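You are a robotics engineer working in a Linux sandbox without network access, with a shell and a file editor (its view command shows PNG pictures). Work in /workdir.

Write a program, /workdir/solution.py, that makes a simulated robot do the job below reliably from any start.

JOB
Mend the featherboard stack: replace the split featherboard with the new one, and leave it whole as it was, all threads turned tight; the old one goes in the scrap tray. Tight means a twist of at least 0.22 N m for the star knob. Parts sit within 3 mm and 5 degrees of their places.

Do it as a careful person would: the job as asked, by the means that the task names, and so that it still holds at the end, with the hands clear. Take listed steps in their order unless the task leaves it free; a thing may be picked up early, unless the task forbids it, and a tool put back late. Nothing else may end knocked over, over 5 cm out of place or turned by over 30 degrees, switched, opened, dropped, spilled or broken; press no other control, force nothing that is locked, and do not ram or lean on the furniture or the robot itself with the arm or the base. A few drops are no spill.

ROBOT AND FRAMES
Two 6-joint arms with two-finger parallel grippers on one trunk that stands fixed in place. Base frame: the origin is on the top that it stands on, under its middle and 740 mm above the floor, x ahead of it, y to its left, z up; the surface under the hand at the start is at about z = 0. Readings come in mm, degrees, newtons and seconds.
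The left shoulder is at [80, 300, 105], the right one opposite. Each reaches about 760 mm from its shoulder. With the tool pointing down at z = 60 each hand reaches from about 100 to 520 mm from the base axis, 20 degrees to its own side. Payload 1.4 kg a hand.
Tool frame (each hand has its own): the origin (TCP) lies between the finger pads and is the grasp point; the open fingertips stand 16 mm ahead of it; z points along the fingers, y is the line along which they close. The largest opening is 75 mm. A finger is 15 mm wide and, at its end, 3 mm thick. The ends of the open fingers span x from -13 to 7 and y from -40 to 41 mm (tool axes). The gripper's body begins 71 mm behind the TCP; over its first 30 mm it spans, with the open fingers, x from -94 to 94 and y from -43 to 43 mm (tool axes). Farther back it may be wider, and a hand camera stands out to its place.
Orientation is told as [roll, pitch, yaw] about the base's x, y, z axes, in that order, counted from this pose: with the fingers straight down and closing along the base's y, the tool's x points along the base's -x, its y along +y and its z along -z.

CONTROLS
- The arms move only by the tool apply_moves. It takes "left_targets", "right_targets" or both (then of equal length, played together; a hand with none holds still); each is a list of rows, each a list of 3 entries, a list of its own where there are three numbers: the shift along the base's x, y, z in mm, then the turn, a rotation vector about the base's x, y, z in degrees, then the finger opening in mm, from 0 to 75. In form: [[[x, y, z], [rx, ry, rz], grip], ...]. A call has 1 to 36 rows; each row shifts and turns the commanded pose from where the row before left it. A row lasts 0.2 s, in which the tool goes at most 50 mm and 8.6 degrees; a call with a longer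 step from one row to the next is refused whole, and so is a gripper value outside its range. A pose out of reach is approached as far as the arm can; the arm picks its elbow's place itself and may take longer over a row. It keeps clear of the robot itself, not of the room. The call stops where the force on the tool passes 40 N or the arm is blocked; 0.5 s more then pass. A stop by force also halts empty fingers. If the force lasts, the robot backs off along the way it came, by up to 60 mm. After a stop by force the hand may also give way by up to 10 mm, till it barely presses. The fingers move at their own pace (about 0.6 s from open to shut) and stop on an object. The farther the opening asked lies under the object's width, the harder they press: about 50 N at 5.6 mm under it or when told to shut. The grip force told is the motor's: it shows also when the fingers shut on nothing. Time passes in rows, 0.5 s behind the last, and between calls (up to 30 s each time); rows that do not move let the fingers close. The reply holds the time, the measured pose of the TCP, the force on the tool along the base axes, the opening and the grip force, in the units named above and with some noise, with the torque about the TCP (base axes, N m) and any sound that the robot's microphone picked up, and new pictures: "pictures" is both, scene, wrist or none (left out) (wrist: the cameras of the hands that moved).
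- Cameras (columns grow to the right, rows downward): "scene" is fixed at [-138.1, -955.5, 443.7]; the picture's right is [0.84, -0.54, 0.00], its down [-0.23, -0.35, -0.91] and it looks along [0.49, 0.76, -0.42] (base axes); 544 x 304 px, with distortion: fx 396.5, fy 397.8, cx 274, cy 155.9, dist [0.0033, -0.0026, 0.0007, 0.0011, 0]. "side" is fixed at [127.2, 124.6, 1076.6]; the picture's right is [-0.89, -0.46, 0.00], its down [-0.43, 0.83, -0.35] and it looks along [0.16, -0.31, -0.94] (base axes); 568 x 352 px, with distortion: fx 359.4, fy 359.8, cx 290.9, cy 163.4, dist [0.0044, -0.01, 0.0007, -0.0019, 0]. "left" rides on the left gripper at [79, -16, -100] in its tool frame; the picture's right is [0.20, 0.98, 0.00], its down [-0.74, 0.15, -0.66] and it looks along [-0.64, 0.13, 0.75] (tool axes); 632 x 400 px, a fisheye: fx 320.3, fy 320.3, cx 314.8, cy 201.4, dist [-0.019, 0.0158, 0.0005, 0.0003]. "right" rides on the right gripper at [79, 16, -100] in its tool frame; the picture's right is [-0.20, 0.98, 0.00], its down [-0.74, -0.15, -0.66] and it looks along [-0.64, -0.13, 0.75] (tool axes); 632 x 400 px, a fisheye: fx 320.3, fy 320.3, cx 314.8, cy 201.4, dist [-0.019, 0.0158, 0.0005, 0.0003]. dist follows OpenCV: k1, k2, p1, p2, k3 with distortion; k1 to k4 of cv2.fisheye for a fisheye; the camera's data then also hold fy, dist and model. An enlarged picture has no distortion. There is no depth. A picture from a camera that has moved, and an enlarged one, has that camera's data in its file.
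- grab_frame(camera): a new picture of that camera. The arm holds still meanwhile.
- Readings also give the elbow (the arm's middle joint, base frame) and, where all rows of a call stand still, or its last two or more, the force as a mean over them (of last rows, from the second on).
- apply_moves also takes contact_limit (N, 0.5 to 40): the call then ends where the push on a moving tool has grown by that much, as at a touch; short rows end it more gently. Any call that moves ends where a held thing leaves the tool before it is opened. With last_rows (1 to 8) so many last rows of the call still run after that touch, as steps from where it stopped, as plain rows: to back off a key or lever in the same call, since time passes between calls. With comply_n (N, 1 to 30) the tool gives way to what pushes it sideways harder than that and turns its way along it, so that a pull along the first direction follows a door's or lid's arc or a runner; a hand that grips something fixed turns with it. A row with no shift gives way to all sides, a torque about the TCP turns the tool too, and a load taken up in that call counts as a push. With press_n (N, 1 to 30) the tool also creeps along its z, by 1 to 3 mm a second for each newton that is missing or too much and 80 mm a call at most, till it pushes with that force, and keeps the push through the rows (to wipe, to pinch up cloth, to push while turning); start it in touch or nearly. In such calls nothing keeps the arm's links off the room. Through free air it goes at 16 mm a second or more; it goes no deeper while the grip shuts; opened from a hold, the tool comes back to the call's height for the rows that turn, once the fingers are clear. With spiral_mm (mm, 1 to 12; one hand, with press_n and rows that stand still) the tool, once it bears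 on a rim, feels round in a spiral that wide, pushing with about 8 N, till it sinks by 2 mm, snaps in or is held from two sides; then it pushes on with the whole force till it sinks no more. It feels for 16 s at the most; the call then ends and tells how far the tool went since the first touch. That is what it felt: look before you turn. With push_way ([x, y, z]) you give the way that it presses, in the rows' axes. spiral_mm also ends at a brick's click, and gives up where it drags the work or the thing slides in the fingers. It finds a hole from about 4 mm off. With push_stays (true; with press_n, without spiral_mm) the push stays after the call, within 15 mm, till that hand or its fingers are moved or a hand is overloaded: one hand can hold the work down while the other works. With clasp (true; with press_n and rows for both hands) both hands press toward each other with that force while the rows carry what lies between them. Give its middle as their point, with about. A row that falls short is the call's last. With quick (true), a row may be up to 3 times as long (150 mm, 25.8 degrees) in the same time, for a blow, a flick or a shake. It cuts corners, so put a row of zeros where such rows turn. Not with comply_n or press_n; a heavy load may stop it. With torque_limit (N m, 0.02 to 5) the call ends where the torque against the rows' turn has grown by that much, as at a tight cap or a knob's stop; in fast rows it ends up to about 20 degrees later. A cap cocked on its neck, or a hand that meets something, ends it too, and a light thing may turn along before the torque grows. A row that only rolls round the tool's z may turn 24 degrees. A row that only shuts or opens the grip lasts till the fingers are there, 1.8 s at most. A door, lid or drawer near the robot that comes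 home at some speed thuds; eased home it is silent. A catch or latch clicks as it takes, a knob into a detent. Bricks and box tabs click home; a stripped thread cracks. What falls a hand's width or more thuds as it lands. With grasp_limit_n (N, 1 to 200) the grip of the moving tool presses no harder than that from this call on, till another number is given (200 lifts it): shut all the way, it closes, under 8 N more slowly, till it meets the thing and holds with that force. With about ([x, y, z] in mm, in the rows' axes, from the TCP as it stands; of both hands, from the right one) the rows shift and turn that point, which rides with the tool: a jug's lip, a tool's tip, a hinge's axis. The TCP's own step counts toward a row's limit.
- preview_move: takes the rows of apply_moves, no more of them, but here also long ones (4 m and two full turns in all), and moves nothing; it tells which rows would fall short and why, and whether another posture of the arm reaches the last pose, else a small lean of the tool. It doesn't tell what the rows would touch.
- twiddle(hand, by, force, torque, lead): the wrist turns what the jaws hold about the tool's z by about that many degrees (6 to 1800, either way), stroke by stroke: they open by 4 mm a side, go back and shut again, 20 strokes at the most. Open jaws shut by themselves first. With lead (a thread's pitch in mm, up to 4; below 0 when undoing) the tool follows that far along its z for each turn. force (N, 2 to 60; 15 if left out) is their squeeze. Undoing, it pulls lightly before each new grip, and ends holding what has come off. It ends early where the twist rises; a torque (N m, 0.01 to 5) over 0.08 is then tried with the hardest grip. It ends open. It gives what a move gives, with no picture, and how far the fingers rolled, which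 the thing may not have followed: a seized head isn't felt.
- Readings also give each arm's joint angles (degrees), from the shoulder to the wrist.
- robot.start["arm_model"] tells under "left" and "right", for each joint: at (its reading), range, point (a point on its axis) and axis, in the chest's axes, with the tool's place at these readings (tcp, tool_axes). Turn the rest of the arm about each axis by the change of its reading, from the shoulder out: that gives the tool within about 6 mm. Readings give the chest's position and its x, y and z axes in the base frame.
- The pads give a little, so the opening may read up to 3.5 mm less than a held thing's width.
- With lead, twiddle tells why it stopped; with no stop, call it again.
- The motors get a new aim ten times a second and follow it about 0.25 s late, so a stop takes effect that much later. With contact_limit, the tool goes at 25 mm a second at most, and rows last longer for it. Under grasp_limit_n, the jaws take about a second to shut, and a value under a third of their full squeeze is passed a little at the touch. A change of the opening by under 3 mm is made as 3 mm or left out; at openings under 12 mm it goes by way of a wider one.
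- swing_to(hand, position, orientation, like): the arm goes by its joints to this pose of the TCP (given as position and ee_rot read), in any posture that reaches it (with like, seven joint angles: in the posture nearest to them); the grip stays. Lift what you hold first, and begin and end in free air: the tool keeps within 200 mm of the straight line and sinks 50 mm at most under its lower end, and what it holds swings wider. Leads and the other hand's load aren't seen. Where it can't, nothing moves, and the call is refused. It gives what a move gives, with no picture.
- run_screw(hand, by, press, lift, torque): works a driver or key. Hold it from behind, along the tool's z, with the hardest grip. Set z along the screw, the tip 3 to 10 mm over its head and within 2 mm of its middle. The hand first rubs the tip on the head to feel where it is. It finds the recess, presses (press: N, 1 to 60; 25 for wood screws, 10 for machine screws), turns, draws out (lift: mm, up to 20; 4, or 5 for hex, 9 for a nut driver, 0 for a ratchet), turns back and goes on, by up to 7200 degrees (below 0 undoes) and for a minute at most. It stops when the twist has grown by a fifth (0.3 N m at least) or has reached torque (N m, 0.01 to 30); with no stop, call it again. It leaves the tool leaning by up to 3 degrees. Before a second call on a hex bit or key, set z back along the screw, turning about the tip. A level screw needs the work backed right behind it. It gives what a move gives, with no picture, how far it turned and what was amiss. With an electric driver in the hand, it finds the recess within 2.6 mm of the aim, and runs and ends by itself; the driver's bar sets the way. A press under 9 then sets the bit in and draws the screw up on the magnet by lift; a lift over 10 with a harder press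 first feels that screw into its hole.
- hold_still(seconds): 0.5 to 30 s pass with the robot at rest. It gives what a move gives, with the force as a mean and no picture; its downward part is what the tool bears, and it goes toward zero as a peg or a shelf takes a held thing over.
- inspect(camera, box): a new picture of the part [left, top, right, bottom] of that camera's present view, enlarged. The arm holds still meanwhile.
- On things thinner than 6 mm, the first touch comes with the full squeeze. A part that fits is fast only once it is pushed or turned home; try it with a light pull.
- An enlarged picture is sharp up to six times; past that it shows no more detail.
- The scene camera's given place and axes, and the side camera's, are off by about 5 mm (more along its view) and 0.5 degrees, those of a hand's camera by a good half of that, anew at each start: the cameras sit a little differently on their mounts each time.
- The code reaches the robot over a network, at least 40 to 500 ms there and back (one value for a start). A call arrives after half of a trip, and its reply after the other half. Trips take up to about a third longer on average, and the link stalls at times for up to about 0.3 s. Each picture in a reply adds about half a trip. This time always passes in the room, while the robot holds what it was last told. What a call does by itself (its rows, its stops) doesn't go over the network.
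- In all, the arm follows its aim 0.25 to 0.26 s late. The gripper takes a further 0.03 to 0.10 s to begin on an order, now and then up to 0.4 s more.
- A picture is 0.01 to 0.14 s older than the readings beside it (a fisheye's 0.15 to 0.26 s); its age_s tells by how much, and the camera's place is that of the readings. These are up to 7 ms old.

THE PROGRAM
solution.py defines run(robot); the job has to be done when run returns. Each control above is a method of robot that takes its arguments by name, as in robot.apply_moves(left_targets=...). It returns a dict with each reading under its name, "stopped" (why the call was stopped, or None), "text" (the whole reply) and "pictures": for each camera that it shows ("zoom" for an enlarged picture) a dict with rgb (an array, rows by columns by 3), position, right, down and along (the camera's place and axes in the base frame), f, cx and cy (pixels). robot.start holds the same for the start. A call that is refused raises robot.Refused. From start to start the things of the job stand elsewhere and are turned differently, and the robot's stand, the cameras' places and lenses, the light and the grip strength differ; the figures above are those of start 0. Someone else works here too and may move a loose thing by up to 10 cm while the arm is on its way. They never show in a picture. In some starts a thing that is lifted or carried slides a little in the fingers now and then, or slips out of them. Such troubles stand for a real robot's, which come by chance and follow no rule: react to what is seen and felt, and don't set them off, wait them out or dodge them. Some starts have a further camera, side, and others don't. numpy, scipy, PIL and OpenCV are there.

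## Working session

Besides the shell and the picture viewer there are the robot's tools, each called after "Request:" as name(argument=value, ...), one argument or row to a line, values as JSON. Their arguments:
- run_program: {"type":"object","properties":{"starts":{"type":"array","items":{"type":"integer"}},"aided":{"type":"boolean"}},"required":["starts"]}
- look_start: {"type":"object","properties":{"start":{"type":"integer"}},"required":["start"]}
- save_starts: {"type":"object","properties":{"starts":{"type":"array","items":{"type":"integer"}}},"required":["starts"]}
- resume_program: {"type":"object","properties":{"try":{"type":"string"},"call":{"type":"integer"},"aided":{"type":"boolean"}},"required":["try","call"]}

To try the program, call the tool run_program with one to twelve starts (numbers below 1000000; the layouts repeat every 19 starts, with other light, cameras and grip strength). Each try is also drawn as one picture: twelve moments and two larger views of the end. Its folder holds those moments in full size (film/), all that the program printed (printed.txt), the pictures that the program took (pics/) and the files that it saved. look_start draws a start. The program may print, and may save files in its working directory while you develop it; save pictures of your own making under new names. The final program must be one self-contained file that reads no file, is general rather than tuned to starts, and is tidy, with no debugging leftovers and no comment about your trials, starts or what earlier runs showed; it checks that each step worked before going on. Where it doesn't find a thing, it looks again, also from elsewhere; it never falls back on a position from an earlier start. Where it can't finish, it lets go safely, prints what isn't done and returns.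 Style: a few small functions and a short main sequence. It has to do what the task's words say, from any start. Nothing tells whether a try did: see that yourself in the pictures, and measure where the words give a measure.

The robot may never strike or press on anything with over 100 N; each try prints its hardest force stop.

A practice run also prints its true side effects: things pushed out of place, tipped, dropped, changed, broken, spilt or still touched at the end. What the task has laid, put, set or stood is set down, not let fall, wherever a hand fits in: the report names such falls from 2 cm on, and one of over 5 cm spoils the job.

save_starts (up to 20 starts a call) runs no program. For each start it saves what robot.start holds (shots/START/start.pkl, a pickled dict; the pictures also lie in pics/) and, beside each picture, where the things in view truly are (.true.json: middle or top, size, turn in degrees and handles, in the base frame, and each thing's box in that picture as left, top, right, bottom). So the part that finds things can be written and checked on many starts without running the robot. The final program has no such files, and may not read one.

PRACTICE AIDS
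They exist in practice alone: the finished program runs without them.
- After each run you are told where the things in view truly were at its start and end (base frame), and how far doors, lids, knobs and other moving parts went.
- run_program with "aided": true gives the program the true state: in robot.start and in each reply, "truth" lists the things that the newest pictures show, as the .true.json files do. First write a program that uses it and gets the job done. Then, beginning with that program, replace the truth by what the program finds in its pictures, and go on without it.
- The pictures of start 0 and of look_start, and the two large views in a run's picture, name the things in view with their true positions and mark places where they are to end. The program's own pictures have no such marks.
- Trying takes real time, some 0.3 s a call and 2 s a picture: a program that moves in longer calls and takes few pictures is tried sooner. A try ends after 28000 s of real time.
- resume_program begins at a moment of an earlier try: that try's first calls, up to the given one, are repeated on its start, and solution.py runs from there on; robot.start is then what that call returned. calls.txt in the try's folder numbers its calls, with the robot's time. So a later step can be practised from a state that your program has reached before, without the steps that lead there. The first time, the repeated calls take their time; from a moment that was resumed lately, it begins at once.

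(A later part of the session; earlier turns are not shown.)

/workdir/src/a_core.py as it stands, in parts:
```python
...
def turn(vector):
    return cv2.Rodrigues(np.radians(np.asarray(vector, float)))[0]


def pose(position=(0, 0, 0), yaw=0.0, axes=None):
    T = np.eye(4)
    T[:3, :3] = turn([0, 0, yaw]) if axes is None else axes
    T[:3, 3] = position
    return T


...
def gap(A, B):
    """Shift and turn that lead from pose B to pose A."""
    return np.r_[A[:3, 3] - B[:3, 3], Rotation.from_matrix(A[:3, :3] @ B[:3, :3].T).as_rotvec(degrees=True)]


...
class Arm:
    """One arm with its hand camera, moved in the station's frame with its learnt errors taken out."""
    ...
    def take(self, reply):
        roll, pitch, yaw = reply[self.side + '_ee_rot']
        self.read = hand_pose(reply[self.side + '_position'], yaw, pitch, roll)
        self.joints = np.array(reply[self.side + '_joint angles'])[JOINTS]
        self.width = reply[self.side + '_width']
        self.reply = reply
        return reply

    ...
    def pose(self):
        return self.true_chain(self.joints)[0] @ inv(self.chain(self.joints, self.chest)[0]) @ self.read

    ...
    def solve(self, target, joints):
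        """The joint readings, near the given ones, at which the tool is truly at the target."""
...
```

Request:
run_program(
  starts=[0],
  aided=true,
)

```text
start 0: the program ran to its end; ended at 113 s after 83 calls; force stops 0; side effects: feather knob1 is still touched; picture: runs/006_start0/film.png
truly, at the start (base frame, mm): new featherboard middle [327.0, -47.0, 7.0], turned -3.0 degrees; spacer block middle [350.0, -250.0, 29.0], turned -90.0 degrees; red featherboard middle [359.0, -250.0, 45.0], turned -90.0 degrees; clamp bar middle [350.0, -250.0, 56.0], turned -90.0 degrees; star knob middle [350.0, -210.0, 73.0], turned -90.0 degrees; star knob middle [350.0, -290.0, 73.0], turned -90.0 degrees; split featherboard middle [359.0, -250.0, 13.0], turned -90.0 degrees; scrap tray top [345.0, -540.0, 4.0], turned -90.0 degrees; scrap tray middle [345.0, -540.0, 16.0], turned -90.0 degrees; leaflet middle [706.0, -225.0, 133.0], turned -88.0 degrees
truly, at the end (base frame, mm): new featherboard middle [327.0, -47.0, 7.0], turned -3.0 degrees; spacer block middle [350.0, -250.0, 29.0], turned -90.0 degrees; red featherboard middle [359.0, -250.0, 45.0], turned -90.0 degrees; clamp bar middle [350.0, -250.0, 56.0], turned -90.0 degrees; star knob middle [350.0, -210.0, 73.0], turned -90.0 degrees; star knob middle [350.0, -290.0, 73.0], turned -150.0 degrees; split featherboard middle [359.0, -250.0, 13.0], turned -90.0 degrees; scrap tray top [345.0, -540.0, 4.0], turned -90.0 degrees; scrap tray middle [345.0, -540.0, 16.0], turned -90.0 degrees; leaflet middle [706.0, -225.0, 133.0], turned -88.0 degrees
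.63, 1.59] T [0.2, -0.05, 0.81] g 50.3 t 93.4
cmd -24 [  0.9 -41.1  84.9 -17.5  -0.5   0.2] w 37.7 F [1.5, -1.0, 0.8] [1.05, 0.04, 1.16] T [0.0, -0.1, 0.85] g 49.8 t 95.0
cmd -30 [  0.9 -41.1  85.  -24.9  -0.6   0.1] w 37.0 F [0.1, -0.6, -0.9] [-0.72, -0.18, -0.95] T [-0.12, 0.02, 0.64] g 50.0 t 96.6
cmd -36 [  2.4 -41.7  84.8 -30.4  -0.7   0.2] w 36.6 F [-0.2, -0.2, 1.6] [0.65, -0.73, 2.16] T [0.2, -0.36, 0.68] g 50.2 t 98.2
cmd -42 [  2.2 -42.1  84.9 -34.2  -0.9   0.2] w 36.6 F [-0.1, -0.8, 0.1] [-0.28, -0.46, -0.37] T [0.11, -0.28, 0.95] g 50.1 t 99.9
cmd -48 [  1.8 -42.2  85.2 -39.8  -1.4   0.4] w 36.6 F [0.9, -2.3, 1.0] [1.84, -0.7, 1.43] T [0.03, -0.27, 1.05] g 50.6 t 101.5
cmd -54 [  1.6 -42.4  85.2 -45.   -1.2   0.5] w 37.0 F [0.2, -1.2, 0.0] [0.92, -0.65, 0.92] T [-0.04, -0.41, 1.18] g 50.2 t 103.1
cmd -60 [  1.5 -42.5  84.9 -50.2  -1.7   1. ] w 37.0 F [1.3, -1.0, 1.3] [0.7, -1.0, 0.23] T [-0.16, -0.05, 1.36] g 49.8 t 104.7
cmd -66 [  2.6 -44.9  85.1 -59.6  -1.5   1.2] w 37.7 F [-0.1, -0.6, 1.1] [1.66, -1.29, 1.04] T [0.06, -0.25, 0.83] g 50.2 t 106.3
cmd -72 [  2.8 -47.8  84.9 -68.3  -1.9   1. ] w 36.6 F [-0.2, -1.7, 1.6] [1.98, -1.68, 1.91] T [-0.03, -0.13, 0.46] g 50.3 t 107.9
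cmd -78 [  3.  -49.   85.1 -73.1  -2.1   1.4] w 36.6 F [0.0, -2.9, 1.2] [1.33, -2.85, 2.33] T [-0.05, -0.35, 0.57] g 50.0 t 109.5
cmd -84 [  2.  -51.1  84.9 -82.7  -2.2   1.3] w 34.8 F [1.4, -2.1, 1.5] [1.33, -2.26, 1.96] T [-0.03, 0.11, 0.13] g 50.4 t 111.1
cmd -90 [  0.8 -52.6  85.3 -88.8  -2.1   1.7] w 33.7 F [2.1, -3.7, 2.0] [1.52, -3.87, 3.19] T [-0.04, -0.04, 0.19] g 50.8 t 112.7
[([350.0, -210.0, 73.0], -90.0, 0, [60.0, 87.0]), ([350.0, -290.0, 73.0], -150.0, 0, [60.0, 87.0])]
time: 112.7
left_position: [395.3, 297.4, 112.7]
left_ee_rot: [-0.1, 1.9, 0.0]
left_contact_force: [-0.4, 0.1, -0.2]
left_mean force: [0.14, 0.07, 0.04]
left_torque: [0.0, 0.01, 0.01]
left_width: 75.1
left_finger_force: 0.1
left_joint angles: [0.4, 25.8, 0.0, 76.0, 80.1, 89.9, 0.3]
left_elbow: [194.9, 299.1, 342.9]
right_position: [351.3, -301.8, 87.5]
right_ee_rot: [5.2, 1.0, -88.6]
right_contact_force: [2.1, -3.7, 2.0]
right_mean force: [1.52, -3.87, 3.19]
right_torque: [-0.04, -0.04, 0.19]
right_width: 33.7
right_finger_force: 50.8
right_joint angles: [-10.0, 1.5, 0.0, 112.0, 61.5, 88.0, 78.7]
right_elbow: [87.0, -305.1, 369.1]
right joints allow a turn about the tool's z of: [30.0, -210.0]
chest position: [-0.1, -0.1, 105.1]
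chest axes: [[1.0, 0.0, 0.0], [0.0, 1.0, 0.0], [0.0, 0.0, 1.0]]
```

```bash
cd /workdir; grep -v '^  fit' runs/006_start0/printed.txt | cut -c1-170
```

```text
True [  77.01289028   17.47472758 -100.71172384]
[ 1.05  0.33 -0.15  2.72  3.87  1.44 10.04  2.17  1.49] [0.45 0.65 0.91 0.78 0.06 0.45 2.83 2.28 3.48]
grip [  0.2 -39.6  84.6  30.1   0.1  -0. ] w 37.7 F [0.1, 0.0, 0.0] [-0.14, 0.02, -0.15] T [0.04, 0.01, -0.03] g 49.6 t 33.7
cmd 33 [  0.4 -39.3  84.6  31.7   0.1   0.1] w 37.7 F [-0.5, 2.2, 0.4] [-0.89, 1.87, 0.93] T [-0.29, -0.19, -0.05] g 50.0 t 35.1
cmd 36 [  0.4 -39.4  84.8  34.9   0.1   0.1] w 37.7 F [0.5, 1.4, 0.0] [-0.25, 1.13, -0.14] T [-0.24, -0.16, -0.03] g 50.5 t 36.5
cmd 39 [  0.4 -39.5  84.6  38.3  -0.1   0. ] w 37.7 F [0.1, 1.1, 0.8] [0.33, 1.14, 1.33] T [-0.21, -0.2, -0.05] g 49.9 t 37.9
cmd 42 [  0.4 -39.6  84.6  41.5  -0.2   0.1] w 37.7 F [-0.3, 0.1, 0.7] [0.32, 1.07, 1.28] T [-0.21, -0.19, -0.08] g 50.0 t 39.3
cmd 45 [  0.4 -39.8  84.6  43.8  -0.1   0.1] w 37.7 F [-0.5, 1.9, -0.6] [-1.17, 1.57, 0.19] T [-0.37, -0.35, -0.08] g 50.0 t 40.7
cmd 48 [  0.3 -39.9  84.8  46.8  -0.1   0.3] w 37.7 F [-1.7, 1.9, 0.6] [-0.88, 1.62, 0.4] T [-0.35, -0.34, -0.07] g 50.2 t 42.1
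cmd 51 [  0.4 -39.5  84.7  50.1  -0.    0.2] w 37.7 F [-0.2, 1.1, -0.5] [-0.78, 1.33, 0.19] T [-0.25, -0.34, -0.05] g 49.7 t 43.5
cmd 54 [  0.3 -39.2  84.7  53.   -0.    0.2] w 37.7 F [-0.5, 1.0, 0.4] [-0.16, 1.72, 0.31] T [-0.32, -0.43, -0.07] g 50.3 t 44.9
cmd 57 [  0.2 -39.7  84.7  55.7   0.    0.3] w 37.7 F [-1.5, 2.0, 0.5] [-2.13, 1.99, 0.06] T [-0.39, -0.57, -0.04] g 49.9 t 46.3
cmd 60 [  0.2 -39.5  84.8  59.7  -0.1   0.2] w 37.7 F [0.5, 0.3, 0.9] [0.92, 0.63, 1.06] T [0.09, 0.22, -0.02] g 50.0 t 47.7
cmd 63 [  0.2 -39.4  84.8  62.4  -0.1   0.3] w 37.7 F [-1.4, 0.5, -0.1] [-0.68, 0.77, 0.47] T [-0.18, -0.4, -0.04] g 50.0 t 49.1
cmd 66 [  0.2 -39.3  84.8  65.5  -0.2   0.2] w 37.7 F [-0.3, 0.5, -0.1] [-0.02, 1.01, 0.43] T [-0.2, -0.37, -0.04] g 49.5 t 50.5
cmd 69 [  0.3 -39.2  85.   68.4  -0.2   0.2] w 37.7 F [-0.1, 0.2, 0.2] [0.26, 0.67, 0.97] T [-0.06, -0.07, -0.04] g 50.4 t 52.0
cmd 72 [  0.3 -39.1  84.9  70.9  -0.1   0.3] w 37.7 F [-2.2, 1.1, -1.0] [-2.29, 0.79, -0.03] T [-0.14, -0.56, -0.05] g 50.8 t 53.4
[([350.0, -210.0, 73.0], -90.0, 0, [60.0, 87.0]), ([350.0, -290.0, 73.0], -49.0, 0, [60.0, 87.0])]
cmd 69 [  0.3 -39.9  84.9  69.5  -0.1   0.4] w 37.7 F [-1.1, 0.1, -0.7] [-0.72, 0.06, -0.01] T [0.02, -0.01, 0.06] g 49.8 t 54.9
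cmd 66 [  0.4 -40.1  84.8  66.8  -0.2   0.2] w 37.7 F [1.1, -0.5, 1.3] [0.08, -0.36, 0.08] T [0.09, 0.27, 0.04] g 50.4 t 56.3
cmd 63 [  0.4 -40.1  84.8  63.8  -0.2   0.2] w 37.7 F [-0.5, 0.8, -0.5] [-0.06, -0.05, -0.15] T [0.06, 0.2, 0.03] g 49.4 t 57.7
cmd 60 [  0.3 -40.   84.8  60.9  -0.3   0.2] w 37.7 F [-0.7, 0.6, -0.1] [0.15, -0.84, 0.02] T [0.11, 0.24, 0.04] g 49.7 t 59.1
cmd 57 [  0.4 -40.   84.7  57.9  -0.3   0.2] w 37.7 F [0.0, -0.9, 0.5] [0.48, -0.46, 0.57] T [0.22, 0.35, 0.01] g 50.1 t 60.5
cmd 54 [  0.2 -39.9  85.   54.7   0.    0.2] w 37.7 F [-0.5, -0.4, 0.7] [0.11, 0.22, 0.3] T [0.12, 0.26, 0.01] g 50.0 t 62.0
cmd 51 [  0.2 -39.6  84.9  52.4  -0.1   0.1] w 37.7 F [1.6, -1.3, 0.7] [2.01, -0.52, 1.5] T [0.28, 0.4, 0.01] g 50.7 t 63.4
cmd 48 [  0.1 -39.7  84.8  48.7  -0.2   0.2] w 37.7 F [-0.2, 0.1, 0.2] [-0.23, -0.43, 0.24] T [0.1, 0.17, 0.05] g 49.6 t 64.8
cmd 45 [  0.2 -39.7  84.8  45.9  -0.2   0.2] w 37.7 F [-0.6, 0.4, 0.2] [-0.51, -0.44, 0.03] T [0.11, 0.14, 0.07] g 49.8 t 66.2
cmd 42 [  0.1 -39.7  84.9  43.1  -0.    0.2] w 37.7 F [-0.6, -0.1, 0.9] [-0.44, -0.57, -0.18] T [0.05, 0.06, 0.06] g 49.8 t 67.6
cmd 39 [  0.1 -39.9  84.8  39.9  -0.    0.2] w 37.7 F [-1.1, 0.7, 0.0] [-1.54, -0.03, -0.3] T [0.11, 0.0, 0.1] g 49.8 t 69.0
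cmd 36 [  0.1 -40.4  84.7  37.1   0.    0.2] w 37.7 F [-1.7, 0.9, 0.9] [-1.71, 0.55, -0.2] T [-0.13, -0.09, 0.06] g 49.8 t 70.4
cmd 33 [  0.  -40.1  84.7  34.    0.    0.2] w 37.7 F [0.3, 0.7, -0.5] [-0.64, -0.07, 0.0] T [-0.07, -0.09, 0.1] g 50.1 t 71.8
cmd 30 [  0.3 -40.2  84.7  31.3  -0.1   0.2] w 37.7 F [0.1, -0.1, 0.1] [-0.61, -0.36, 0.37] T [0.15, 0.06, 0.1] g 49.8 t 73.2
cmd 27 [  0.3 -40.3  84.7  28.5  -0.1   0.1] w 37.7 F [0.0, -1.2, 0.2] [1.17, -0.33, 0.29] T [0.08, 0.12, 0.11] g 49.8 t 74.6
cmd 24 [  0.4 -40.2  84.7  25.8  -0.1   0. ] w 37.7 F [0.7, -1.3, 0.3] [1.12, -0.99, 0.27] T [0.2, 0.17, 0.13] g 50.4 t 76.0
cmd 21 [  0.4 -40.4  84.7  22.5   0.1   0.1] w 37.7 F [0.0, 1.4, -0.8] [-1.16, 0.62, 0.53] T [-0.14, -0.05, 0.1] g 49.8 t 77.4
cmd 18 [  0.3 -40.3  84.7  19.9   0.3   0.1] w 37.7 F [-1.2, -0.3, 0.2] [-0.98, 0.19, -0.07] T [-0.01, 0.0, 0.14] g 50.4 t 78.8
cmd 15 [  0.3 -40.2  84.7  17.3   0.3   0. ] w 37.7 F [-0.7, -0.7, 0.7] [-0.68, -0.58, 0.02] T [0.11, 0.06, 0.19] g 49.5 t 80.2
cmd 12 [  0.4 -40.3  84.7  14.6   0.2  -0. ] w 37.7 F [0.0, -0.9, 0.7] [-0.67, -0.6, 0.09] T [0.13, 0.06, 0.26] g 49.9 t 81.6
cmd 9 [  0.4 -40.3  84.7  12.2   0.2   0.1] w 37.7 F [1.4, -0.4, 0.1] [1.11, -1.01, 0.49] T [0.25, 0.1, 0.33] g 50.3 t 83.0
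cmd 6 [  0.4 -40.4  84.7   9.1   0.1   0. ] w 37.7 F [0.1, -0.8, 0.0] [-0.44, -0.5, 0.1] T [0.1, 0.02, 0.34] g 50.1 t 84.5
cmd 3 [  0.5 -40.5  84.6   6.7   0.1  -0. ] w 37.7 F [-0.1, 0.6, 0.4] [0.87, 0.36, 0.39] T [0.01, 0.01, 0.38] g 49.4 t 85.9
cmd 0 [  0.6 -40.5  84.6   3.9   0.   -0. ] w 37.7 F [1.4, -0.1, 0.5] [1.51, 0.11, 0.85] T [0.0, 0.03, 0.43] g 49.7 t 87.3
cmd -3 [  0.7 -40.5  84.6   1.4  -0.    0.1] w 37.7 F [0.6, -0.9, -0.6] [0.71, -0.98, 0.82] T [0.31, 0.09, 0.51] g 50.3 t 88.7
cmd -6 [  0.6 -40.6  84.6  -1.2   0.    0. ] w 37.7 F [0.2, -1.7, 0.6] [0.34, -0.43, 0.36] T [0.25, 0.06, 0.59] g 49.8 t 90.1
[([350.0, -210.0, 73.0], -90.0, 0, [60.0, 87.0]), ([350.0, -290.0, 73.0], -121.0, 0, [60.0, 87.0])]
cmd -12 [  0.7 -40.7  84.7  -6.4  -0.1   0.1] w 37.7 F [-0.3, -1.3, 1.4] [1.23, -0.59, 1.84] T [0.12, -0.05, 0.7] g 50.0 t 91.8
cmd -18 [  0.8 -40.8  84.7 -11.6  -0.2   0.1] w 37.7 F [0.1, -1.0, 0.7] [1.03, -0.63, 1.59] T [0.2, -0.05, 0.81] g 50.3 t 93.4
cmd -24 [  0.9 -41.1  84.9 -17.5  -0.5   0.2] w 37.7 F [1.5, -1.0, 0.8] [1.05, 0.04, 1.16] T [0.0, -0.1, 0.85] g 49.8 t 95.0
cmd -30 [  0.9 -41.1  85.  -24.9  -0.6   0.1] w 37.0 F [0.1, -0.6, -0.9] [-0.72, -0.18, -0.95] T [-0.12, 0.02, 0.64] g 50.0 t 96.6
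cmd -36 [  2.4 -41.7  84.8 -30.4  -0.7   0.2] w 36.6 F [-0.2, -0.2, 1.6] [0.65, -0.73, 2.16] T [0.2, -0.36, 0.68] g 50.2 t 98.2
cmd -42 [  2.2 -42.1  84.9 -34.2  -0.9   0.2] w 36.6 F [-0.1, -0.8, 0.1] [-0.28, -0.46, -0.37] T [0.11, -0.28, 0.95] g 50.1 t 99.9
cmd -48 [  1.8 -42.2  85.2 -39.8  -1.4   0.4] w 36.6 F [0.9, -2.3, 1.0] [1.84, -0.7, 1.43] T [0.03, -0.27, 1.05] g 50.6 t 101.5
cmd -54 [  1.6 -42.4  85.2 -45.   -1.2   0.5] w 37.0 F [0.2, -1.2, 0.0] [0.92, -0.65, 0.92] T [-0.04, -0.41, 1.18] g 50.2 t 103.1
cmd -60 [  1.5 -42.5  84.9 -50.2  -1.7   1. ] w 37.0 F [1.3, -1.0, 1.3] [0.7, -1.0, 0.23] T [-0.16, -0.05, 1.36] g 49.8 t 104.7
cmd -66 [  2.6 -44.9  85.1 -59.6  -1.5   1.2] w 37.7 F [-0.1, -0.6, 1.1] [1.66, -1.29, 1.04] T [0.06, -0.25, 0.83] g 50.2 t 106.3
cmd -72 [  2.8 -47.8  84.9 -68.3  -1.9   1. ] w 36.6 F [-0.2, -1.7, 1.6] [1.98, -1.68, 1.91] T [-0.03, -0.13, 0.46] g 50.3 t 107.9
cmd -78 [  3.  -49.   85.1 -73.1  -2.1   1.4] w 36.6 F [0.0, -2.9, 1.2] [1.33, -2.85, 2.33] T [-0.05, -0.35, 0.57] g 50.0 t 109.5
cmd -84 [  2.  -51.1  84.9 -82.7  -2.2   1.3] w 34.8 F [1.4, -2.1, 1.5] [1.33, -2.26, 1.96] T [-0.03, 0.11, 0.13] g 50.4 t 111.1
cmd -90 [  0.8 -52.6  85.3 -88.8  -2.1   1.7] w 33.7 F [2.1, -3.7, 2.0] [1.52, -3.87, 3.19] T [-0.04, -0.04, 0.19] g 50.8 t 112.7
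[([350.0, -210.0, 73.0], -90.0, 0, [60.0, 87.0]), ([350.0, -290.0, 73.0], -150.0, 0, [60.0, 87.0])]
time: 112.7
left_position: [395.3, 297.4, 112.7]
left_ee_rot: [-0.1, 1.9, 0.0]
left_contact_force: [-0.4, 0.1, -0.2]
left_mean force: [0.14, 0.07, 0.04]
left_torque: [0.0, 0.01, 0.01]
left_width: 75.1
left_finger_force: 0.1
left_joint angles: [0.4, 25.8, 0.0, 76.0, 80.1, 89.9, 0.3]
left_elbow: [194.9, 299.1, 342.9]
right_position: [351.3, -301.8, 87.5]
right_ee_rot: [5.2, 1.0, -88.6]
right_contact_force: [2.1, -3.7, 2.0]
right_mean force: [1.52, -3.87, 3.19]
right_torque: [-0.04, -0.04, 0.19]
right_width: 33.7
right_finger_force: 50.8
right_joint angles: [-10.0, 1.5, 0.0, 112.0, 61.5, 88.0, 78.7]
right_elbow: [87.0, -305.1, 369.1]
right joints allow a turn about the tool's z of: [30.0, -210.0]
chest position: [-0.1, -0.1, 105.1]
chest axes: [[1.0, 0.0, 0.0], [0.0, 1.0, 0.0], [0.0, 0.0, 1.0]]
```

```bash
cd /workdir; ls -l --time-style=full-iso runs/005_start0 | awk '{print $7,$9}' | sort | head -30; ls -l --time-style=full-iso runs/005_start0/pics | awk '{print $7,$9}' | sort | sed -n '1,4p;$p';  ls -l --time-style=full-iso runs/006_start0 | awk '{print $7,$9}' | sort; python3 - <<'E'
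import pickle
L=pickle.load(open('runs/006_start0/log.pkl','rb'))
keys=set()
for e in L:
    if e[0]!='fit':
        keys|=set(e[2].keys())
print(keys)
print(L[0][2]['arm_model']['right'])
E
```

```text
 
00:00:00.000000000 calls.txt
00:00:00.000000000 film.png
00:15:28.153551434 solution.py
00:15:30.550727358 fit001.jpg
00:15:30.615385025 fit002.jpg
00:15:30.682781673 fit003.jpg
00:15:34.639449613 fit004.jpg
00:15:35.966783122 fit005.jpg
00:15:37.888681117 fit006.jpg
00:15:39.996805855 fit007.jpg
00:15:41.753047861 fit008.jpg
00:15:44.309805660 fit009.jpg
00:15:47.346176342 fit010.jpg
00:15:51.196048365 fit011.jpg
00:15:54.988617708 fit012.jpg
00:15:57.938422597 fit013.jpg
00:16:01.464360170 fit014.jpg
00:16:04.147930949 fit015.jpg
00:16:06.730714586 fit016.jpg
00:16:08.503805615 fit017.jpg
00:17:46.198427164 printed.txt
00:17:46.820307986 pics
00:17:46.878427192 log.pkl
00:17:57.086427623 film
 
00:00:00.000000000 000_left.json
00:00:00.000000000 000_left.png
00:00:00.000000000 000_right.json
00:00:00.000000000 234_zoom.png
 
00:00:00.000000000 calls.txt
00:00:00.000000000 film.png
00:19:23.243070233 solution.py
00:19:25.479152742 fit001.jpg
00:19:25.543828319 fit002.jpg
00:19:25.603540851 fit003.jpg
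00:19:29.709043078 fit004.jpg
00:19:31.035878917 fit005.jpg
00:19:32.878269475 fit006.jpg
00:19:34.954431751 fit007.jpg
00:19:36.854729659 fit008.jpg
00:19:39.931892120 fit009.jpg
00:19:43.388425692 fit010.jpg
00:20:40.759995767 pics
00:20:40.770434527 printed.txt
00:20:40.782434527 log.pkl
00:20:52.982435042 film
{'right_joint angles', "right joints allow a turn about the tool's z of", 'right_mean force', 'right_finger_force', 'text', 'left_ee_rot', 'time', 'left_contact_force', 'left_joint angles', 'right_torque', 'right_width', 'left_torque', 'left_finger_force', 'left_mean force', 'right_ee_rot', 'left_elbow', 'truth', 'right_position', 'chest axes', 'right_elbow', 'right_contact_force', '1.99 times; it has an f, cx and cy of its own', 'taken', 'chest position', '1.58 times; it has an f, cx and cy of its own', 'stopped', 'left_position', 'pictures', 'left_width', 'arm_model'}
{'at': [0.35, 26.37, 0.0, 73.63, 81.5, 89.43, 0.34], 'range': [[-148.0, 173.0], [-88.0, 118.0], [0.0, 0.0], [2.0, 175.0], [-88.0, 88.0], [2.0, 178.0], [-118.0, 118.0]], 'point': [[60.0, -300.0, -40.9], [80.0, -299.9, 0.0], [80.0, -299.9, 0.0], [197.3, -299.1, 236.6], [449.0, -297.6, 253.1], [486.5, -297.4, 178.0], [446.1, -297.3, 143.8]], 'axis': [[0.0, 0.0, 1.0], [-0.0061, 1.0, 0.0], [0.0, 0.0, 0.0], [-0.0061, 1.0, 0.0], [-0.0061, 1.0, 0.0], [-0.9996, -0.0061, 0.0264], [-0.0265, 0.0097, -0.9996]], 'slides': [False, False, False, False, False, False, False], 'tcp': [398.6, -296.0, 14.0], 'tool_axes': [[-0.9997, -0.0001, 0.0265], [0.0002, 1.0, 0.0097], [-0.0265, 0.0097, -0.9996]]}
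```

View /workdir/runs/005_start0/pics/234_zoom.png

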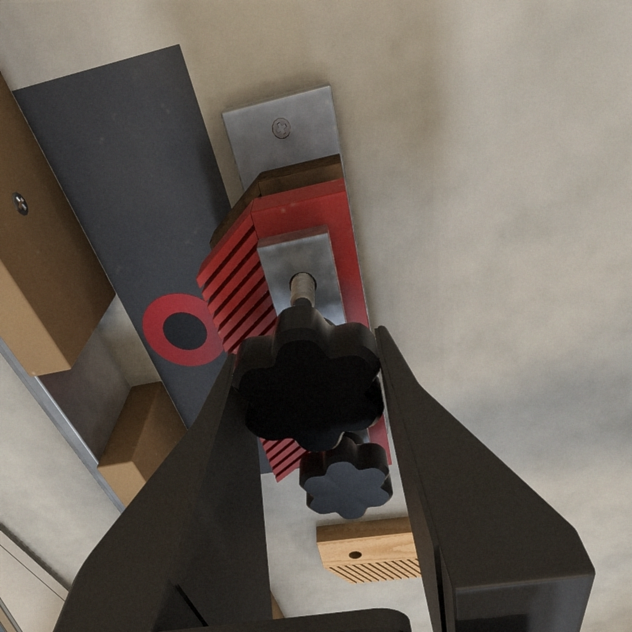

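```bash
cd /workdir; cat > dev/jl.py <<'E'
import pickle,sys,numpy as np
exec(open('/workdir/src/a_core.py').read())
np.set_printoptions(suppress=True,linewidth=200,precision=2)
class R: pass
def series(run, side='right'):
    L=pickle.load(open(f'/workdir/runs/{run}/log.pkl','rb'))
    r=R(); r.start=L[0][2]; a=Arm(r,side)
    cmd=a.read.copy(); q=a.joints.copy(); out=[]
    for e in L[1:]:
        if e[0]!='apply_moves' or side+'_targets' not in e[1]: continue
        qs=[q]
        for s,t,g in e[1][side+'_targets']:
            cmd=pose(cmd[:3,3]+s,axes=turn(t)@cmd[:3,:3]); q=a.solve(cmd,q); qs.append(q)
        a.take(e[2]); qm=a.solve(a.read,a.joints)
        out.append((np.array(qs),qm,a.width,gap(a.read,cmd),e[2][side+'_contact_force']))
    return out
if __name__=='__main__':
    prev=None
    for qs,qm,w,g,F in series(sys.argv[1])[:int(sys.argv[2])]:
        print(f'{w:4.0f} dcmd',(qs[-1]-qs[0]).round(2),'dq',(qm-prev if prev is not None else qm*0).round(2),'lag',(qm-qs[-1]).round(2), g[:3].round(1)); prev=qm
E
python3 dev/jl.py 005_start0 90
```

```text
  75 dcmd [ -3.76 -50.4   50.97  -2.08   0.6   -3.77] dq [-0. -0.  0.  0.  0. -0.] lag [-0.08  0.33 -0.32  0.29  0.02 -0.08] [ 0.1 -0.3  0.8]
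  75 dcmd [ 12.32  35.95 -35.35  -0.91   0.05  12.32] dq [ 12.28  35.73 -35.45  -0.89  -0.07  12.58] lag [-0.12  0.1  -0.42  0.3  -0.1   0.18] [ 0.5 -0.1  1.3]
  75 dcmd [-10.65  -3.64   7.    -5.49  -3.9   34.  ] dq [-10.6   -3.63   7.54  -5.77  -3.66  33.41] lag [-0.07  0.12  0.13  0.03  0.15 -0.42] [-0.8 -1.  -1.2]
  75 dcmd [ 11.21   1.37  -2.28   0.62  -0.46 -78.04] dq [ 10.98   1.33  -2.35   0.65  -0.67 -77.81] lag [-0.3   0.07  0.06  0.06 -0.06 -0.19] [-0.2 -1.6 -0.6]
  75 dcmd [  4.12  -6.41   7.35  -1.24   0.31 -41.64] dq [  4.38  -6.06   7.09  -1.27   0.4  -41.37] lag [-0.05  0.42 -0.2   0.04  0.04  0.08] [ 0.8 -0.2 -1. ]
  75 dcmd [-4.13 -1.21  4.53 -3.49  0.07 -4.14] dq [-4.18 -1.37  4.42 -3.1   0.06 -4.27] lag [-0.1   0.26 -0.32  0.43  0.03 -0.05] [-0.3 -0.7  0.2]
  75 dcmd [ 0.07  0.17  0.11 -0.41  0.02  0.15] dq [ 0.02  0.03  0.42 -0.76 -0.06 -0.05] lag [-0.14  0.12 -0.    0.08 -0.04 -0.24] [-0.1 -0.6 -0.6]
  75 dcmd [ 0.04  0.14 -0.31  0.36  0.08  0.2 ] dq [ 0.03 -0.01 -0.01  0.23  0.07  0.01] lag [-0.16 -0.02  0.3  -0.05 -0.05 -0.43] [-0.8 -0.8 -1.2]
  75 dcmd [ 0.01  0.15 -0.3   0.13  0.01  0.19] dq [-0.06  0.16 -0.44  0.15  0.03  0.34] lag [-0.23 -0.01  0.17 -0.03 -0.03 -0.27] [-0.4 -1.2 -0.7]
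  75 dcmd [ 0.08 -0.02  0.13 -0.03 -0.03 -0.16] dq [ 0.25 -0.13 -0.01  0.02 -0.08  0.06] lag [-0.06 -0.12  0.02  0.02 -0.08 -0.05] [-0.2 -0.1  0.4]
  52 dcmd [0. 0. 0. 0. 0. 0.] dq [-0.04  0.   -0.   -0.    0.    0.06] lag [-0.1  -0.12  0.02  0.02 -0.08  0.01] [-0.2 -0.3  0.4]
  52 dcmd [-0.13  0.79  5.16 -5.71  0.13 -0.32] dq [-0.    0.37  5.33 -5.74  0.31 -0.11] lag [ 0.03 -0.53  0.19 -0.02  0.1   0.22] [-0.7 -0.3  1.7]
  52 dcmd [-0.12  0.41 -0.16  0.04 -0.17 -0.21] dq [-0.24  0.33  0.06 -0.2  -0.36 -0.64] lag [-0.1  -0.61  0.4  -0.26 -0.09 -0.21] [-0.5 -0.3  1. ]
  52 dcmd [ 0.12  0.07 -0.22  0.24  0.19  0.43] dq [ 0.35  0.02  0.06 -0.09  0.34  0.84] lag [ 0.14 -0.66  0.68 -0.59  0.06  0.2 ] [-0.8  0.4  0.2]
  52 dcmd [-0.23  0.05 -0.28  0.33 -0.15 -0.41] dq [-0.4   0.2  -0.25  0.47 -0.3  -0.82] lag [-0.04 -0.51  0.71 -0.45 -0.1  -0.22] [-1.3 -0.1 -0.7]
  52 dcmd [ 0.17 -0.15 -0.03 -0.14  0.15  0.41] dq [ 0.11  0.09 -0.27  0.05  0.04  0.51] lag [-0.1  -0.28  0.46 -0.26 -0.2  -0.12] [-1.1 -0.1 -0.8]
  38 dcmd [0. 0. 0. 0. 0. 0.] dq [ 0.07 -0.02  0.02  0.1  -0.02 -0.04] lag [-0.04 -0.3   0.48 -0.16 -0.22 -0.16] [-1.6  0.2 -0.8]
  51 dcmd [0. 0. 0. 0. 0. 0.] dq [-0.   -0.04  0.1  -0.25  0.13  0.01] lag [-0.04 -0.33  0.58 -0.41 -0.09 -0.16] [-1.  -0.1 -1. ]
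  51 dcmd [-2.02  4.31 -4.78  0.46 -0.01 28.1 ] dq [-1.88  4.08 -4.75  0.53  0.03 27.95] lag [ 0.1  -0.56  0.62 -0.34 -0.05 -0.31] [-1.2  0.3  0. ]
  51 dcmd [-0.08  0.21  0.01 -0.12  0.04  0.2 ] dq [ 0.01  0.41 -0.06  0.02  0.22  0.49] lag [ 0.19 -0.36  0.55 -0.21  0.13 -0.02] [-1.6  0.4 -0.5]
  51 dcmd [-0.09 -0.2   0.07 -0.13 -0.18 -0.28] dq [-0.22 -0.03  0.02 -0.16 -0.25 -0.21] lag [ 0.06 -0.18  0.5  -0.24  0.06  0.05] [-1.4 -0.  -1.2]
  51 dcmd [ 0.12 -0.18  0.05  0.03  0.07 -0.07] dq [ 0.   -0.02  0.02 -0.    0.    0.  ] lag [-0.06 -0.03  0.47 -0.27 -0.01  0.12] [-1.2 -0.4 -1.9]
  51 dcmd [ 0.12 -0.15  0.03  0.03  0.07 -0.08] dq [ 0.41 -0.21 -0.04 -0.01  0.32  0.03] lag [ 0.23 -0.09  0.41 -0.31  0.25  0.23] [-0.8  0.5 -1.2]
  38 dcmd [0. 0. 0. 0. 0. 0.] dq [-0.14  0.05 -0.06  0.25 -0.18 -0.05] lag [ 0.09 -0.04  0.35 -0.06  0.06  0.17] [-1.6  0.2 -1.2]
  51 dcmd [0. 0. 0. 0. 0. 0.] dq [-0.02 -0.06 -0.06 -0.02 -0.02 -0.01] lag [ 0.07 -0.1   0.29 -0.08  0.04  0.16] [-1.2  0.2 -0.7]
  51 dcmd [-1.45  1.74 -1.83  0.07 -0.   13.61] dq [-1.17  1.55 -1.87 -0.04  0.1  13.51] lag [ 0.35 -0.29  0.25 -0.19  0.15  0.06] [-0.4  1.3  0.3]
  51 dcmd [-0.3   0.19  0.04  0.11 -0.14  0.08] dq [-0.43 -0.07  0.12  0.   -0.22 -0.03] lag [ 0.23 -0.55  0.33 -0.3   0.07 -0.04] [-0.2  0.9  1.2]
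  51 dcmd [ 0.12  0.26 -0.07  0.1   0.08  0.11] dq [ 0.1   0.42 -0.05  0.2   0.09  0.07] lag [ 0.2  -0.38  0.35 -0.2   0.07 -0.08] [-0.7  0.7  0.3]
  51 dcmd [ 0.02 -0.17 -0.02 -0.09 -0.01  0.03] dq [-0.06 -0.04  0.03 -0.09 -0.05  0.24] lag [ 0.12 -0.25  0.41 -0.2   0.03  0.13] [-1.1  0.5 -0.5]
  51 dcmd [ 0.08 -0.13 -0.06 -0.    0.05 -0.21] dq [ 0.12  0.03 -0.32  0.15  0.02  0.03] lag [ 0.16 -0.09  0.14 -0.05 -0.    0.37] [-0.7  1.  -0.1]
  37 dcmd [0. 0. 0. 0. 0. 0.] dq [-0.09  0.02 -0.    0.06 -0.09 -0.3 ] lag [ 0.06 -0.07  0.14  0.02 -0.1   0.07] [-0.8  0.6 -0.2]
  52 dcmd [0. 0. 0. 0. 0. 0.] dq [ 0.04 -0.    0.    0.   -0.   -0.06] lag [ 0.11 -0.07  0.14  0.02 -0.1   0.01] [-0.8  0.8 -0.2]
  52 dcmd [-1.78  1.15 -1.25  0.09  0.13 13.4 ] dq [-1.77  0.71 -0.88 -0.1   0.11 13.2 ] lag [ 0.11 -0.51  0.51 -0.17 -0.12 -0.19] [-1.6  0.7  0.3]
  52 dcmd [-0.02  0.42 -0.34  0.15  0.    0.19] dq [ 0.1   0.47 -0.38  0.2   0.28  0.39] lag [ 0.23 -0.46  0.48 -0.12  0.16  0.02] [-1.7  0.6  0.3]
  38 dcmd [0. 0. 0. 0. 0. 0.] dq [-0.02  0.08 -0.08  0.1   0.04 -0.12] lag [ 0.21 -0.38  0.4  -0.02  0.2  -0.1 ] [-1.7  0.3  0.3]
  51 dcmd [0. 0. 0. 0. 0. 0.] dq [ 0.02  0.02 -0.03  0.    0.    0.02] lag [ 0.23 -0.36  0.37 -0.02  0.2  -0.09] [-1.6  0.4  0.3]
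  51 dcmd [-4.15  0.78 -1.01 -0.01 -0.3  25.92] dq [-4.33  1.02 -1.28 -0.06 -0.29 25.85] lag [ 0.05 -0.12  0.09 -0.07  0.22 -0.16] [-0.1 -0.5  0.1]
  51 dcmd [ 0.15 -0.15  0.17  0.15 -0.04  0.04] dq [ 0.18 -0.08  0.44  0.13 -0.09  0.18] lag [ 0.08 -0.04  0.37 -0.1   0.16 -0.02] [-1.4 -0.1 -1.3]
  51 dcmd [-0.03 -0.07 -0.28  0.03  0.06 -0.14] dq [-0.05 -0.06 -0.26  0.03 -0.   -0.05] lag [ 0.05 -0.03  0.38 -0.1   0.1   0.07] [-1.5 -0.  -1.4]
  51 dcmd [-3.77 -1.21  1.5  -0.25  0.14 26.08] dq [-3.63 -1.24  1.44 -0.31  0.1  25.92] lag [ 0.18 -0.06  0.32 -0.16  0.06 -0.09] [-1.   0.8 -1.1]
  51 dcmd [-0.21  0.05  0.04  0.09 -0.08  0.09] dq [-0.21 -0.15  0.16  0.12  0.05 -0.01] lag [ 0.19 -0.25  0.45 -0.13  0.19 -0.18] [-1.7  0.4 -0.7]
  51 dcmd [-0.01  0.19 -0.12 -0.03 -0.13  0.09] dq [0. 0. 0. 0. 0. 0.] lag [ 0.2  -0.45  0.57 -0.1   0.31 -0.27] [-2.4  0.1 -0.3]
  51 dcmd [-0.01  0.19 -0.12 -0.03 -0.13  0.09] dq [-0.43  0.29 -0.33  0.1  -0.58 -0.01] lag [-0.22 -0.35  0.35  0.03 -0.14 -0.37] [-1.8 -0.9  0.4]
  51 dcmd [ 0.42 -0.09  0.21 -0.13  0.46  0.1 ] dq [ 0.39  0.12 -0.05  0.09  0.37  0.28] lag [-0.26 -0.14  0.09  0.25 -0.23 -0.2 ] [-1.4 -0.7  0.5]
  51 dcmd [-2.97 -3.34  3.87 -0.62  0.11 26.65] dq [-2.49 -3.02  3.75 -0.56  0.41 26.67] lag [ 0.23  0.18 -0.03  0.31  0.07 -0.17] [-1.4  1.  -0.7]
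  51 dcmd [-0.54 -0.42  0.23 -0.19 -0.36 -0.06] dq [-0.64 -0.78  0.55 -0.42 -0.12 -0.02] lag [ 0.13 -0.19  0.28  0.07  0.31 -0.13] [-1.8 -0.1 -0.5]
  51 dcmd [ 0.09  0.37 -0.32  0.24 -0.24 -0.05] dq [-0.16  0.16 -0.02  0.06 -0.61 -0.12] lag [-0.12 -0.4   0.59 -0.11 -0.06 -0.2 ] [-2.4 -0.3 -0.5]
  51 dcmd [ 0.25  0.21 -0.31  0.18  0.37  0.07] dq [ 0.32  0.41 -0.85  0.35  0.44  0.09] lag [-0.05 -0.2   0.05  0.07  0.02 -0.18] [-0.5 -0.3  0.7]
  51 dcmd [-0.07 -0.2   0.55 -0.18 -0.08 -0.02] dq [-0.18 -0.01  0.55 -0.12 -0.06  0.01] lag [-0.17 -0.    0.05  0.12  0.04 -0.14] [-0.8 -0.9 -0.2]
  51 dcmd [-1.64 -4.8   4.89 -0.46  0.03 28.25] dq [-1.58 -4.5   4.63 -0.34  0.01 27.97] lag [-0.11  0.29 -0.21  0.23  0.01 -0.43] [-0.3 -0.6 -0.5]
  51 dcmd [-0.12 -0.29  0.25 -0.11 -0.05  0.23] dq [ 0.04 -0.45  0.37 -0.16  0.09  0.45] lag [ 0.05  0.13 -0.09  0.18  0.16 -0.21] [-0.6 -0.2 -0.4]
  51 dcmd [-0.19  0.15 -0.12  0.03 -0.16 -0.11] dq [-0.23 -0.07  0.36 -0.15 -0.28 -0.02] lag [ 0.   -0.09  0.39 -0.    0.04 -0.13] [-2.   0.2 -1.4]
  51 dcmd [ 0.04  0.22 -0.49  0.18  0.12 -0.08] dq [-0.01  0.08 -0.51  0.23 -0.03  0.  ] lag [-0.05 -0.23  0.37  0.05 -0.11 -0.04] [-1.9  0.3 -0.5]
  51 dcmd [ 0.06  0.14  0.02 -0.05  0.15 -0.09] dq [-0.15 -0.04  0.05 -0.1  -0.02 -0.14] lag [-0.25 -0.41  0.4   0.   -0.28 -0.09] [-1.8 -0.2  0.4]
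  51 dcmd [ 0.2   0.18 -0.03  0.05  0.17  0.05] dq [ 0.26  0.18 -0.1   0.08  0.32 -0.07] lag [-0.19 -0.42  0.33  0.03 -0.13 -0.21] [-1.7 -0.4  0.6]
  38 dcmd [0. 0. 0. 0. 0. 0.] dq [-0.04 -0.04  0.05 -0.11 -0.01  0.07] lag [-0.23 -0.46  0.38 -0.08 -0.14 -0.14] [-1.4 -0.6  0.6]
  38 dcmd [  17.64    0.17   -0.23   -0.16   -0.35 -162.26] dq [  17.61    0.51   -0.67    0.17   -0.76 -161.97] lag [-0.26 -0.12 -0.06  0.25 -0.55  0.14] [-1.   0.2  0.5]
  38 dcmd [-0.   -0.21 -1.16  1.37  0.   -0.  ] dq [ 0.05  0.06 -0.11  0.27  0.06 -0.17] lag [-0.21  0.15  0.99 -0.85 -0.49 -0.02] [-1.5  0.2 -5.3]
  38 dcmd [-0.    0.21  1.16 -1.37  0.   -0.  ] dq [-0.15  0.03  0.01 -0.15 -0.08 -0.03] lag [-0.36 -0.03 -0.16  0.38 -0.58 -0.06] [-0.9 -0.2  0.5]
  51 dcmd [0. 0. 0. 0. 0. 0.] dq [ 0.12 -0.    0.38 -0.41  0.41  0.01] lag [-0.23 -0.03  0.21 -0.04 -0.16 -0.05] [-0.9 -0.8 -0.9]
  51 dcmd [-17.75  -0.3    0.     0.66  -0.03 162.1 ] dq [-17.6   -0.17   0.     0.54   0.12 161.79] lag [-0.08  0.09  0.22 -0.15 -0.01 -0.36] [-0.7 -0.3 -1.4]
  51 dcmd [-0.06 -0.41  0.3  -0.21  0.11  0.43] dq [-0.02 -0.49  0.3  -0.16  0.08  0.5 ] lag [-0.04  0.01  0.22 -0.1  -0.05 -0.29] [-0.8  0.  -1. ]
  51 dcmd [-0.04  0.08 -0.   -0.05  0.04 -0.07] dq [-0.03  0.05 -0.03 -0.02 -0.   -0.03] lag [-0.03 -0.01  0.19 -0.07 -0.09 -0.25] [-0.8  0.2 -0.7]
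  38 dcmd [0. 0. 0. 0. 0. 0.] dq [-0.04  0.03 -0.03  0.   -0.   -0.04] lag [-0.07  0.02  0.16 -0.06 -0.09 -0.29] [-0.7 -0.  -0.7]
  38 dcmd [  17.73    0.68   -0.8     0.34   -0.17 -162.31] dq [  17.57    0.83   -0.97    0.45   -0.22 -161.57] lag [-0.23  0.17 -0.01  0.04 -0.15  0.45] [-0.6 -0.8 -0.9]
  38 dcmd [-0.   -0.2  -1.17  1.37  0.   -0.  ] dq [ 0.1   0.   -0.03  0.13 -0.02 -0.01] lag [-0.13  0.38  1.13 -1.2  -0.16  0.45] [-1.  -0.3 -6.8]
  38 dcmd [-0.    0.2   1.17 -1.37  0.   -0.  ] dq [ 0.1  -0.06  0.03 -0.17  0.04  0.12] lag [-0.03  0.11 -0.01 -0.   -0.12  0.56] [-0.5  0.2 -0.6]
  51 dcmd [0. 0. 0. 0. 0. 0.] dq [-0.01 -0.42  0.47 -0.24  0.02 -0.19] lag [-0.04 -0.3   0.46 -0.24 -0.1   0.37] [-1.5 -0.1 -0.7]
  51 dcmd [-17.77  -0.37   0.45  -0.2   -0.   161.62] dq [-17.78  -0.41   0.71  -0.09   0.19 161.22] lag [-0.04 -0.34  0.71 -0.12  0.09 -0.03] [-2.9 -0.  -1.7]
  51 dcmd [ 0.04  0.03 -0.26  0.03  0.03  0.42] dq [ 0.26  0.2  -0.76  0.22  0.08  0.47] lag [ 0.18 -0.17  0.21  0.07  0.14  0.02] [-1.3  0.7 -0.3]
  51 dcmd [-0.22 -0.17  0.51 -0.2  -0.05 -0.05] dq [-0.1   0.    0.04 -0.05  0.    0.  ] lag [ 0.3   0.01 -0.26  0.22  0.18  0.07] [0.2 1.  0.9]
  51 dcmd [-0.12 -0.17  0.46 -0.15 -0.05 -0.05] dq [-0.08 -0.03  0.86 -0.41 -0.04 -0.1 ] lag [ 0.34  0.15  0.14 -0.04  0.19  0.02] [-0.7  1.3 -1.5]
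  51 dcmd [-0.04 -0.14 -0.4   0.26 -0.01  0.05] dq [-0.06 -0.06 -0.1   0.16  0.    0.04] lag [ 0.32  0.23  0.44 -0.15  0.2   0.01] [-1.7  1.3 -3.2]
  38 dcmd [0. 0. 0. 0. 0. 0.] dq [ 0.02 -0.27  0.12 -0.37 -0.06  0.35] lag [ 0.34 -0.04  0.56 -0.52  0.14  0.36] [-0.4  1.4 -2.4]
  38 dcmd [  17.97    0.61   -1.03    0.75    0.28 -162.38] dq [  17.38    0.96   -1.27    0.88   -0.45 -162.76] lag [-0.25  0.31  0.32 -0.39 -0.59 -0.02] [-0.2  0.5 -3.2]
  38 dcmd [-0.   -0.19 -1.18  1.37  0.   -0.  ] dq [ 0.08  0.02 -0.06  0.25  0.07  0.07] lag [-0.16  0.52  1.43 -1.51 -0.52  0.05] [-1.   0.6 -9. ]
  38 dcmd [ 0.    0.19  1.18 -1.37  0.    0.  ] dq [ 0.06 -0.09  0.16 -0.38 -0.05 -0.01] lag [-0.1   0.24  0.42 -0.53 -0.57  0.04] [-0.2  1.2 -3.3]
  51 dcmd [0. 0. 0. 0. 0. 0.] dq [-0.1  -0.27  0.34 -0.16  0.01 -0.1 ] lag [-0.2  -0.03  0.76 -0.68 -0.56 -0.06] [-1.   0.5 -3.5]
  51 dcmd [-17.98  -0.14   0.01   0.28  -0.63 161.88] dq [-17.83   0.11  -0.85   1.27  -0.22 161.48] lag [-0.05  0.22 -0.1   0.31 -0.16 -0.47] [-1.1  0.3 -0.5]
  51 dcmd [ 0.41 -0.56  1.14 -1.24  0.7   0.98] dq [ 0.31 -0.79  1.31 -1.38  0.44  1.24] lag [-0.15 -0.01  0.07  0.16 -0.42 -0.21] [-1.   0.6  0.1]
  51 dcmd [ 0.1   0.23 -0.17  0.14  0.25 -0.26] dq [ 0.24 -0.01  0.02  0.02  0.51  0.01] lag [-0.01 -0.26  0.25  0.04 -0.16  0.06] [-1.2  0.6  0.2]
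  38 dcmd [0. 0. 0. 0. 0. 0.] dq [-0.07  0.05 -0.07 -0.08 -0.01  0.04] lag [-0.07 -0.21  0.18 -0.04 -0.18  0.1 ] [-0.5  0.2  0.3]
  38 dcmd [  17.57    0.41   -0.46    0.16   -0.57 -162.64] dq [  17.42    0.46   -0.66    0.28   -1.08 -163.04] lag [-0.22 -0.16 -0.02  0.08 -0.69 -0.31] [-0.2  0.8  0.5]
  38 dcmd [-0.   -0.2  -1.17  1.37  0.   -0.  ] dq [ 0.07 -0.01 -0.05  0.17  0.09  0.05] lag [-0.16  0.03  1.1  -1.12 -0.6  -0.25] [-0.7  0.8 -5.2]
  38 dcmd [-0.    0.2   1.17 -1.37  0.    0.  ] dq [-0.01  0.03  0.06 -0.2  -0.08  0.01] lag [-0.16 -0.15 -0.01  0.05 -0.68 -0.25] [-0.2  1.1  0.4]
  51 dcmd [0. 0. 0. 0. 0. 0.] dq [ 0.14 -0.    0.13 -0.08  0.3   0.03] lag [-0.02 -0.15  0.12 -0.04 -0.38 -0.22] [-0.4  0.9 -0. ]
  51 dcmd [-18.13  -0.29   0.33   0.15  -0.26 162.23] dq [-18.38  -0.18   0.69   0.05   0.12 162.  ] lag [-0.28 -0.04  0.48 -0.14 -0.01 -0.45] [-2.  -1.1 -1.9]
  51 dcmd [ 0.68 -0.11 -0.4   0.13  0.42  0.65] dq [ 0.48  0.02 -0.24  0.08  0.1   0.38] lag [-0.48  0.1   0.64 -0.19 -0.33 -0.73] [-2.7 -1.2 -3. ]
  51 dcmd [ 0.2  -0.12 -0.16  0.05  0.33  0.27] dq [ 0.47 -0.14 -0.39  0.18  0.61  0.85] lag [-0.22  0.08  0.41 -0.06 -0.05 -0.14] [-1.8 -0.7 -2.2]
  51 dcmd [-0.27 -0.    0.24 -0.14 -0.29 -0.58] dq [-0.09 -0.11  0.1  -0.12 -0.35 -0.36] lag [-0.05 -0.03  0.27 -0.04 -0.1   0.07] [-1.   0.2 -1. ]
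```

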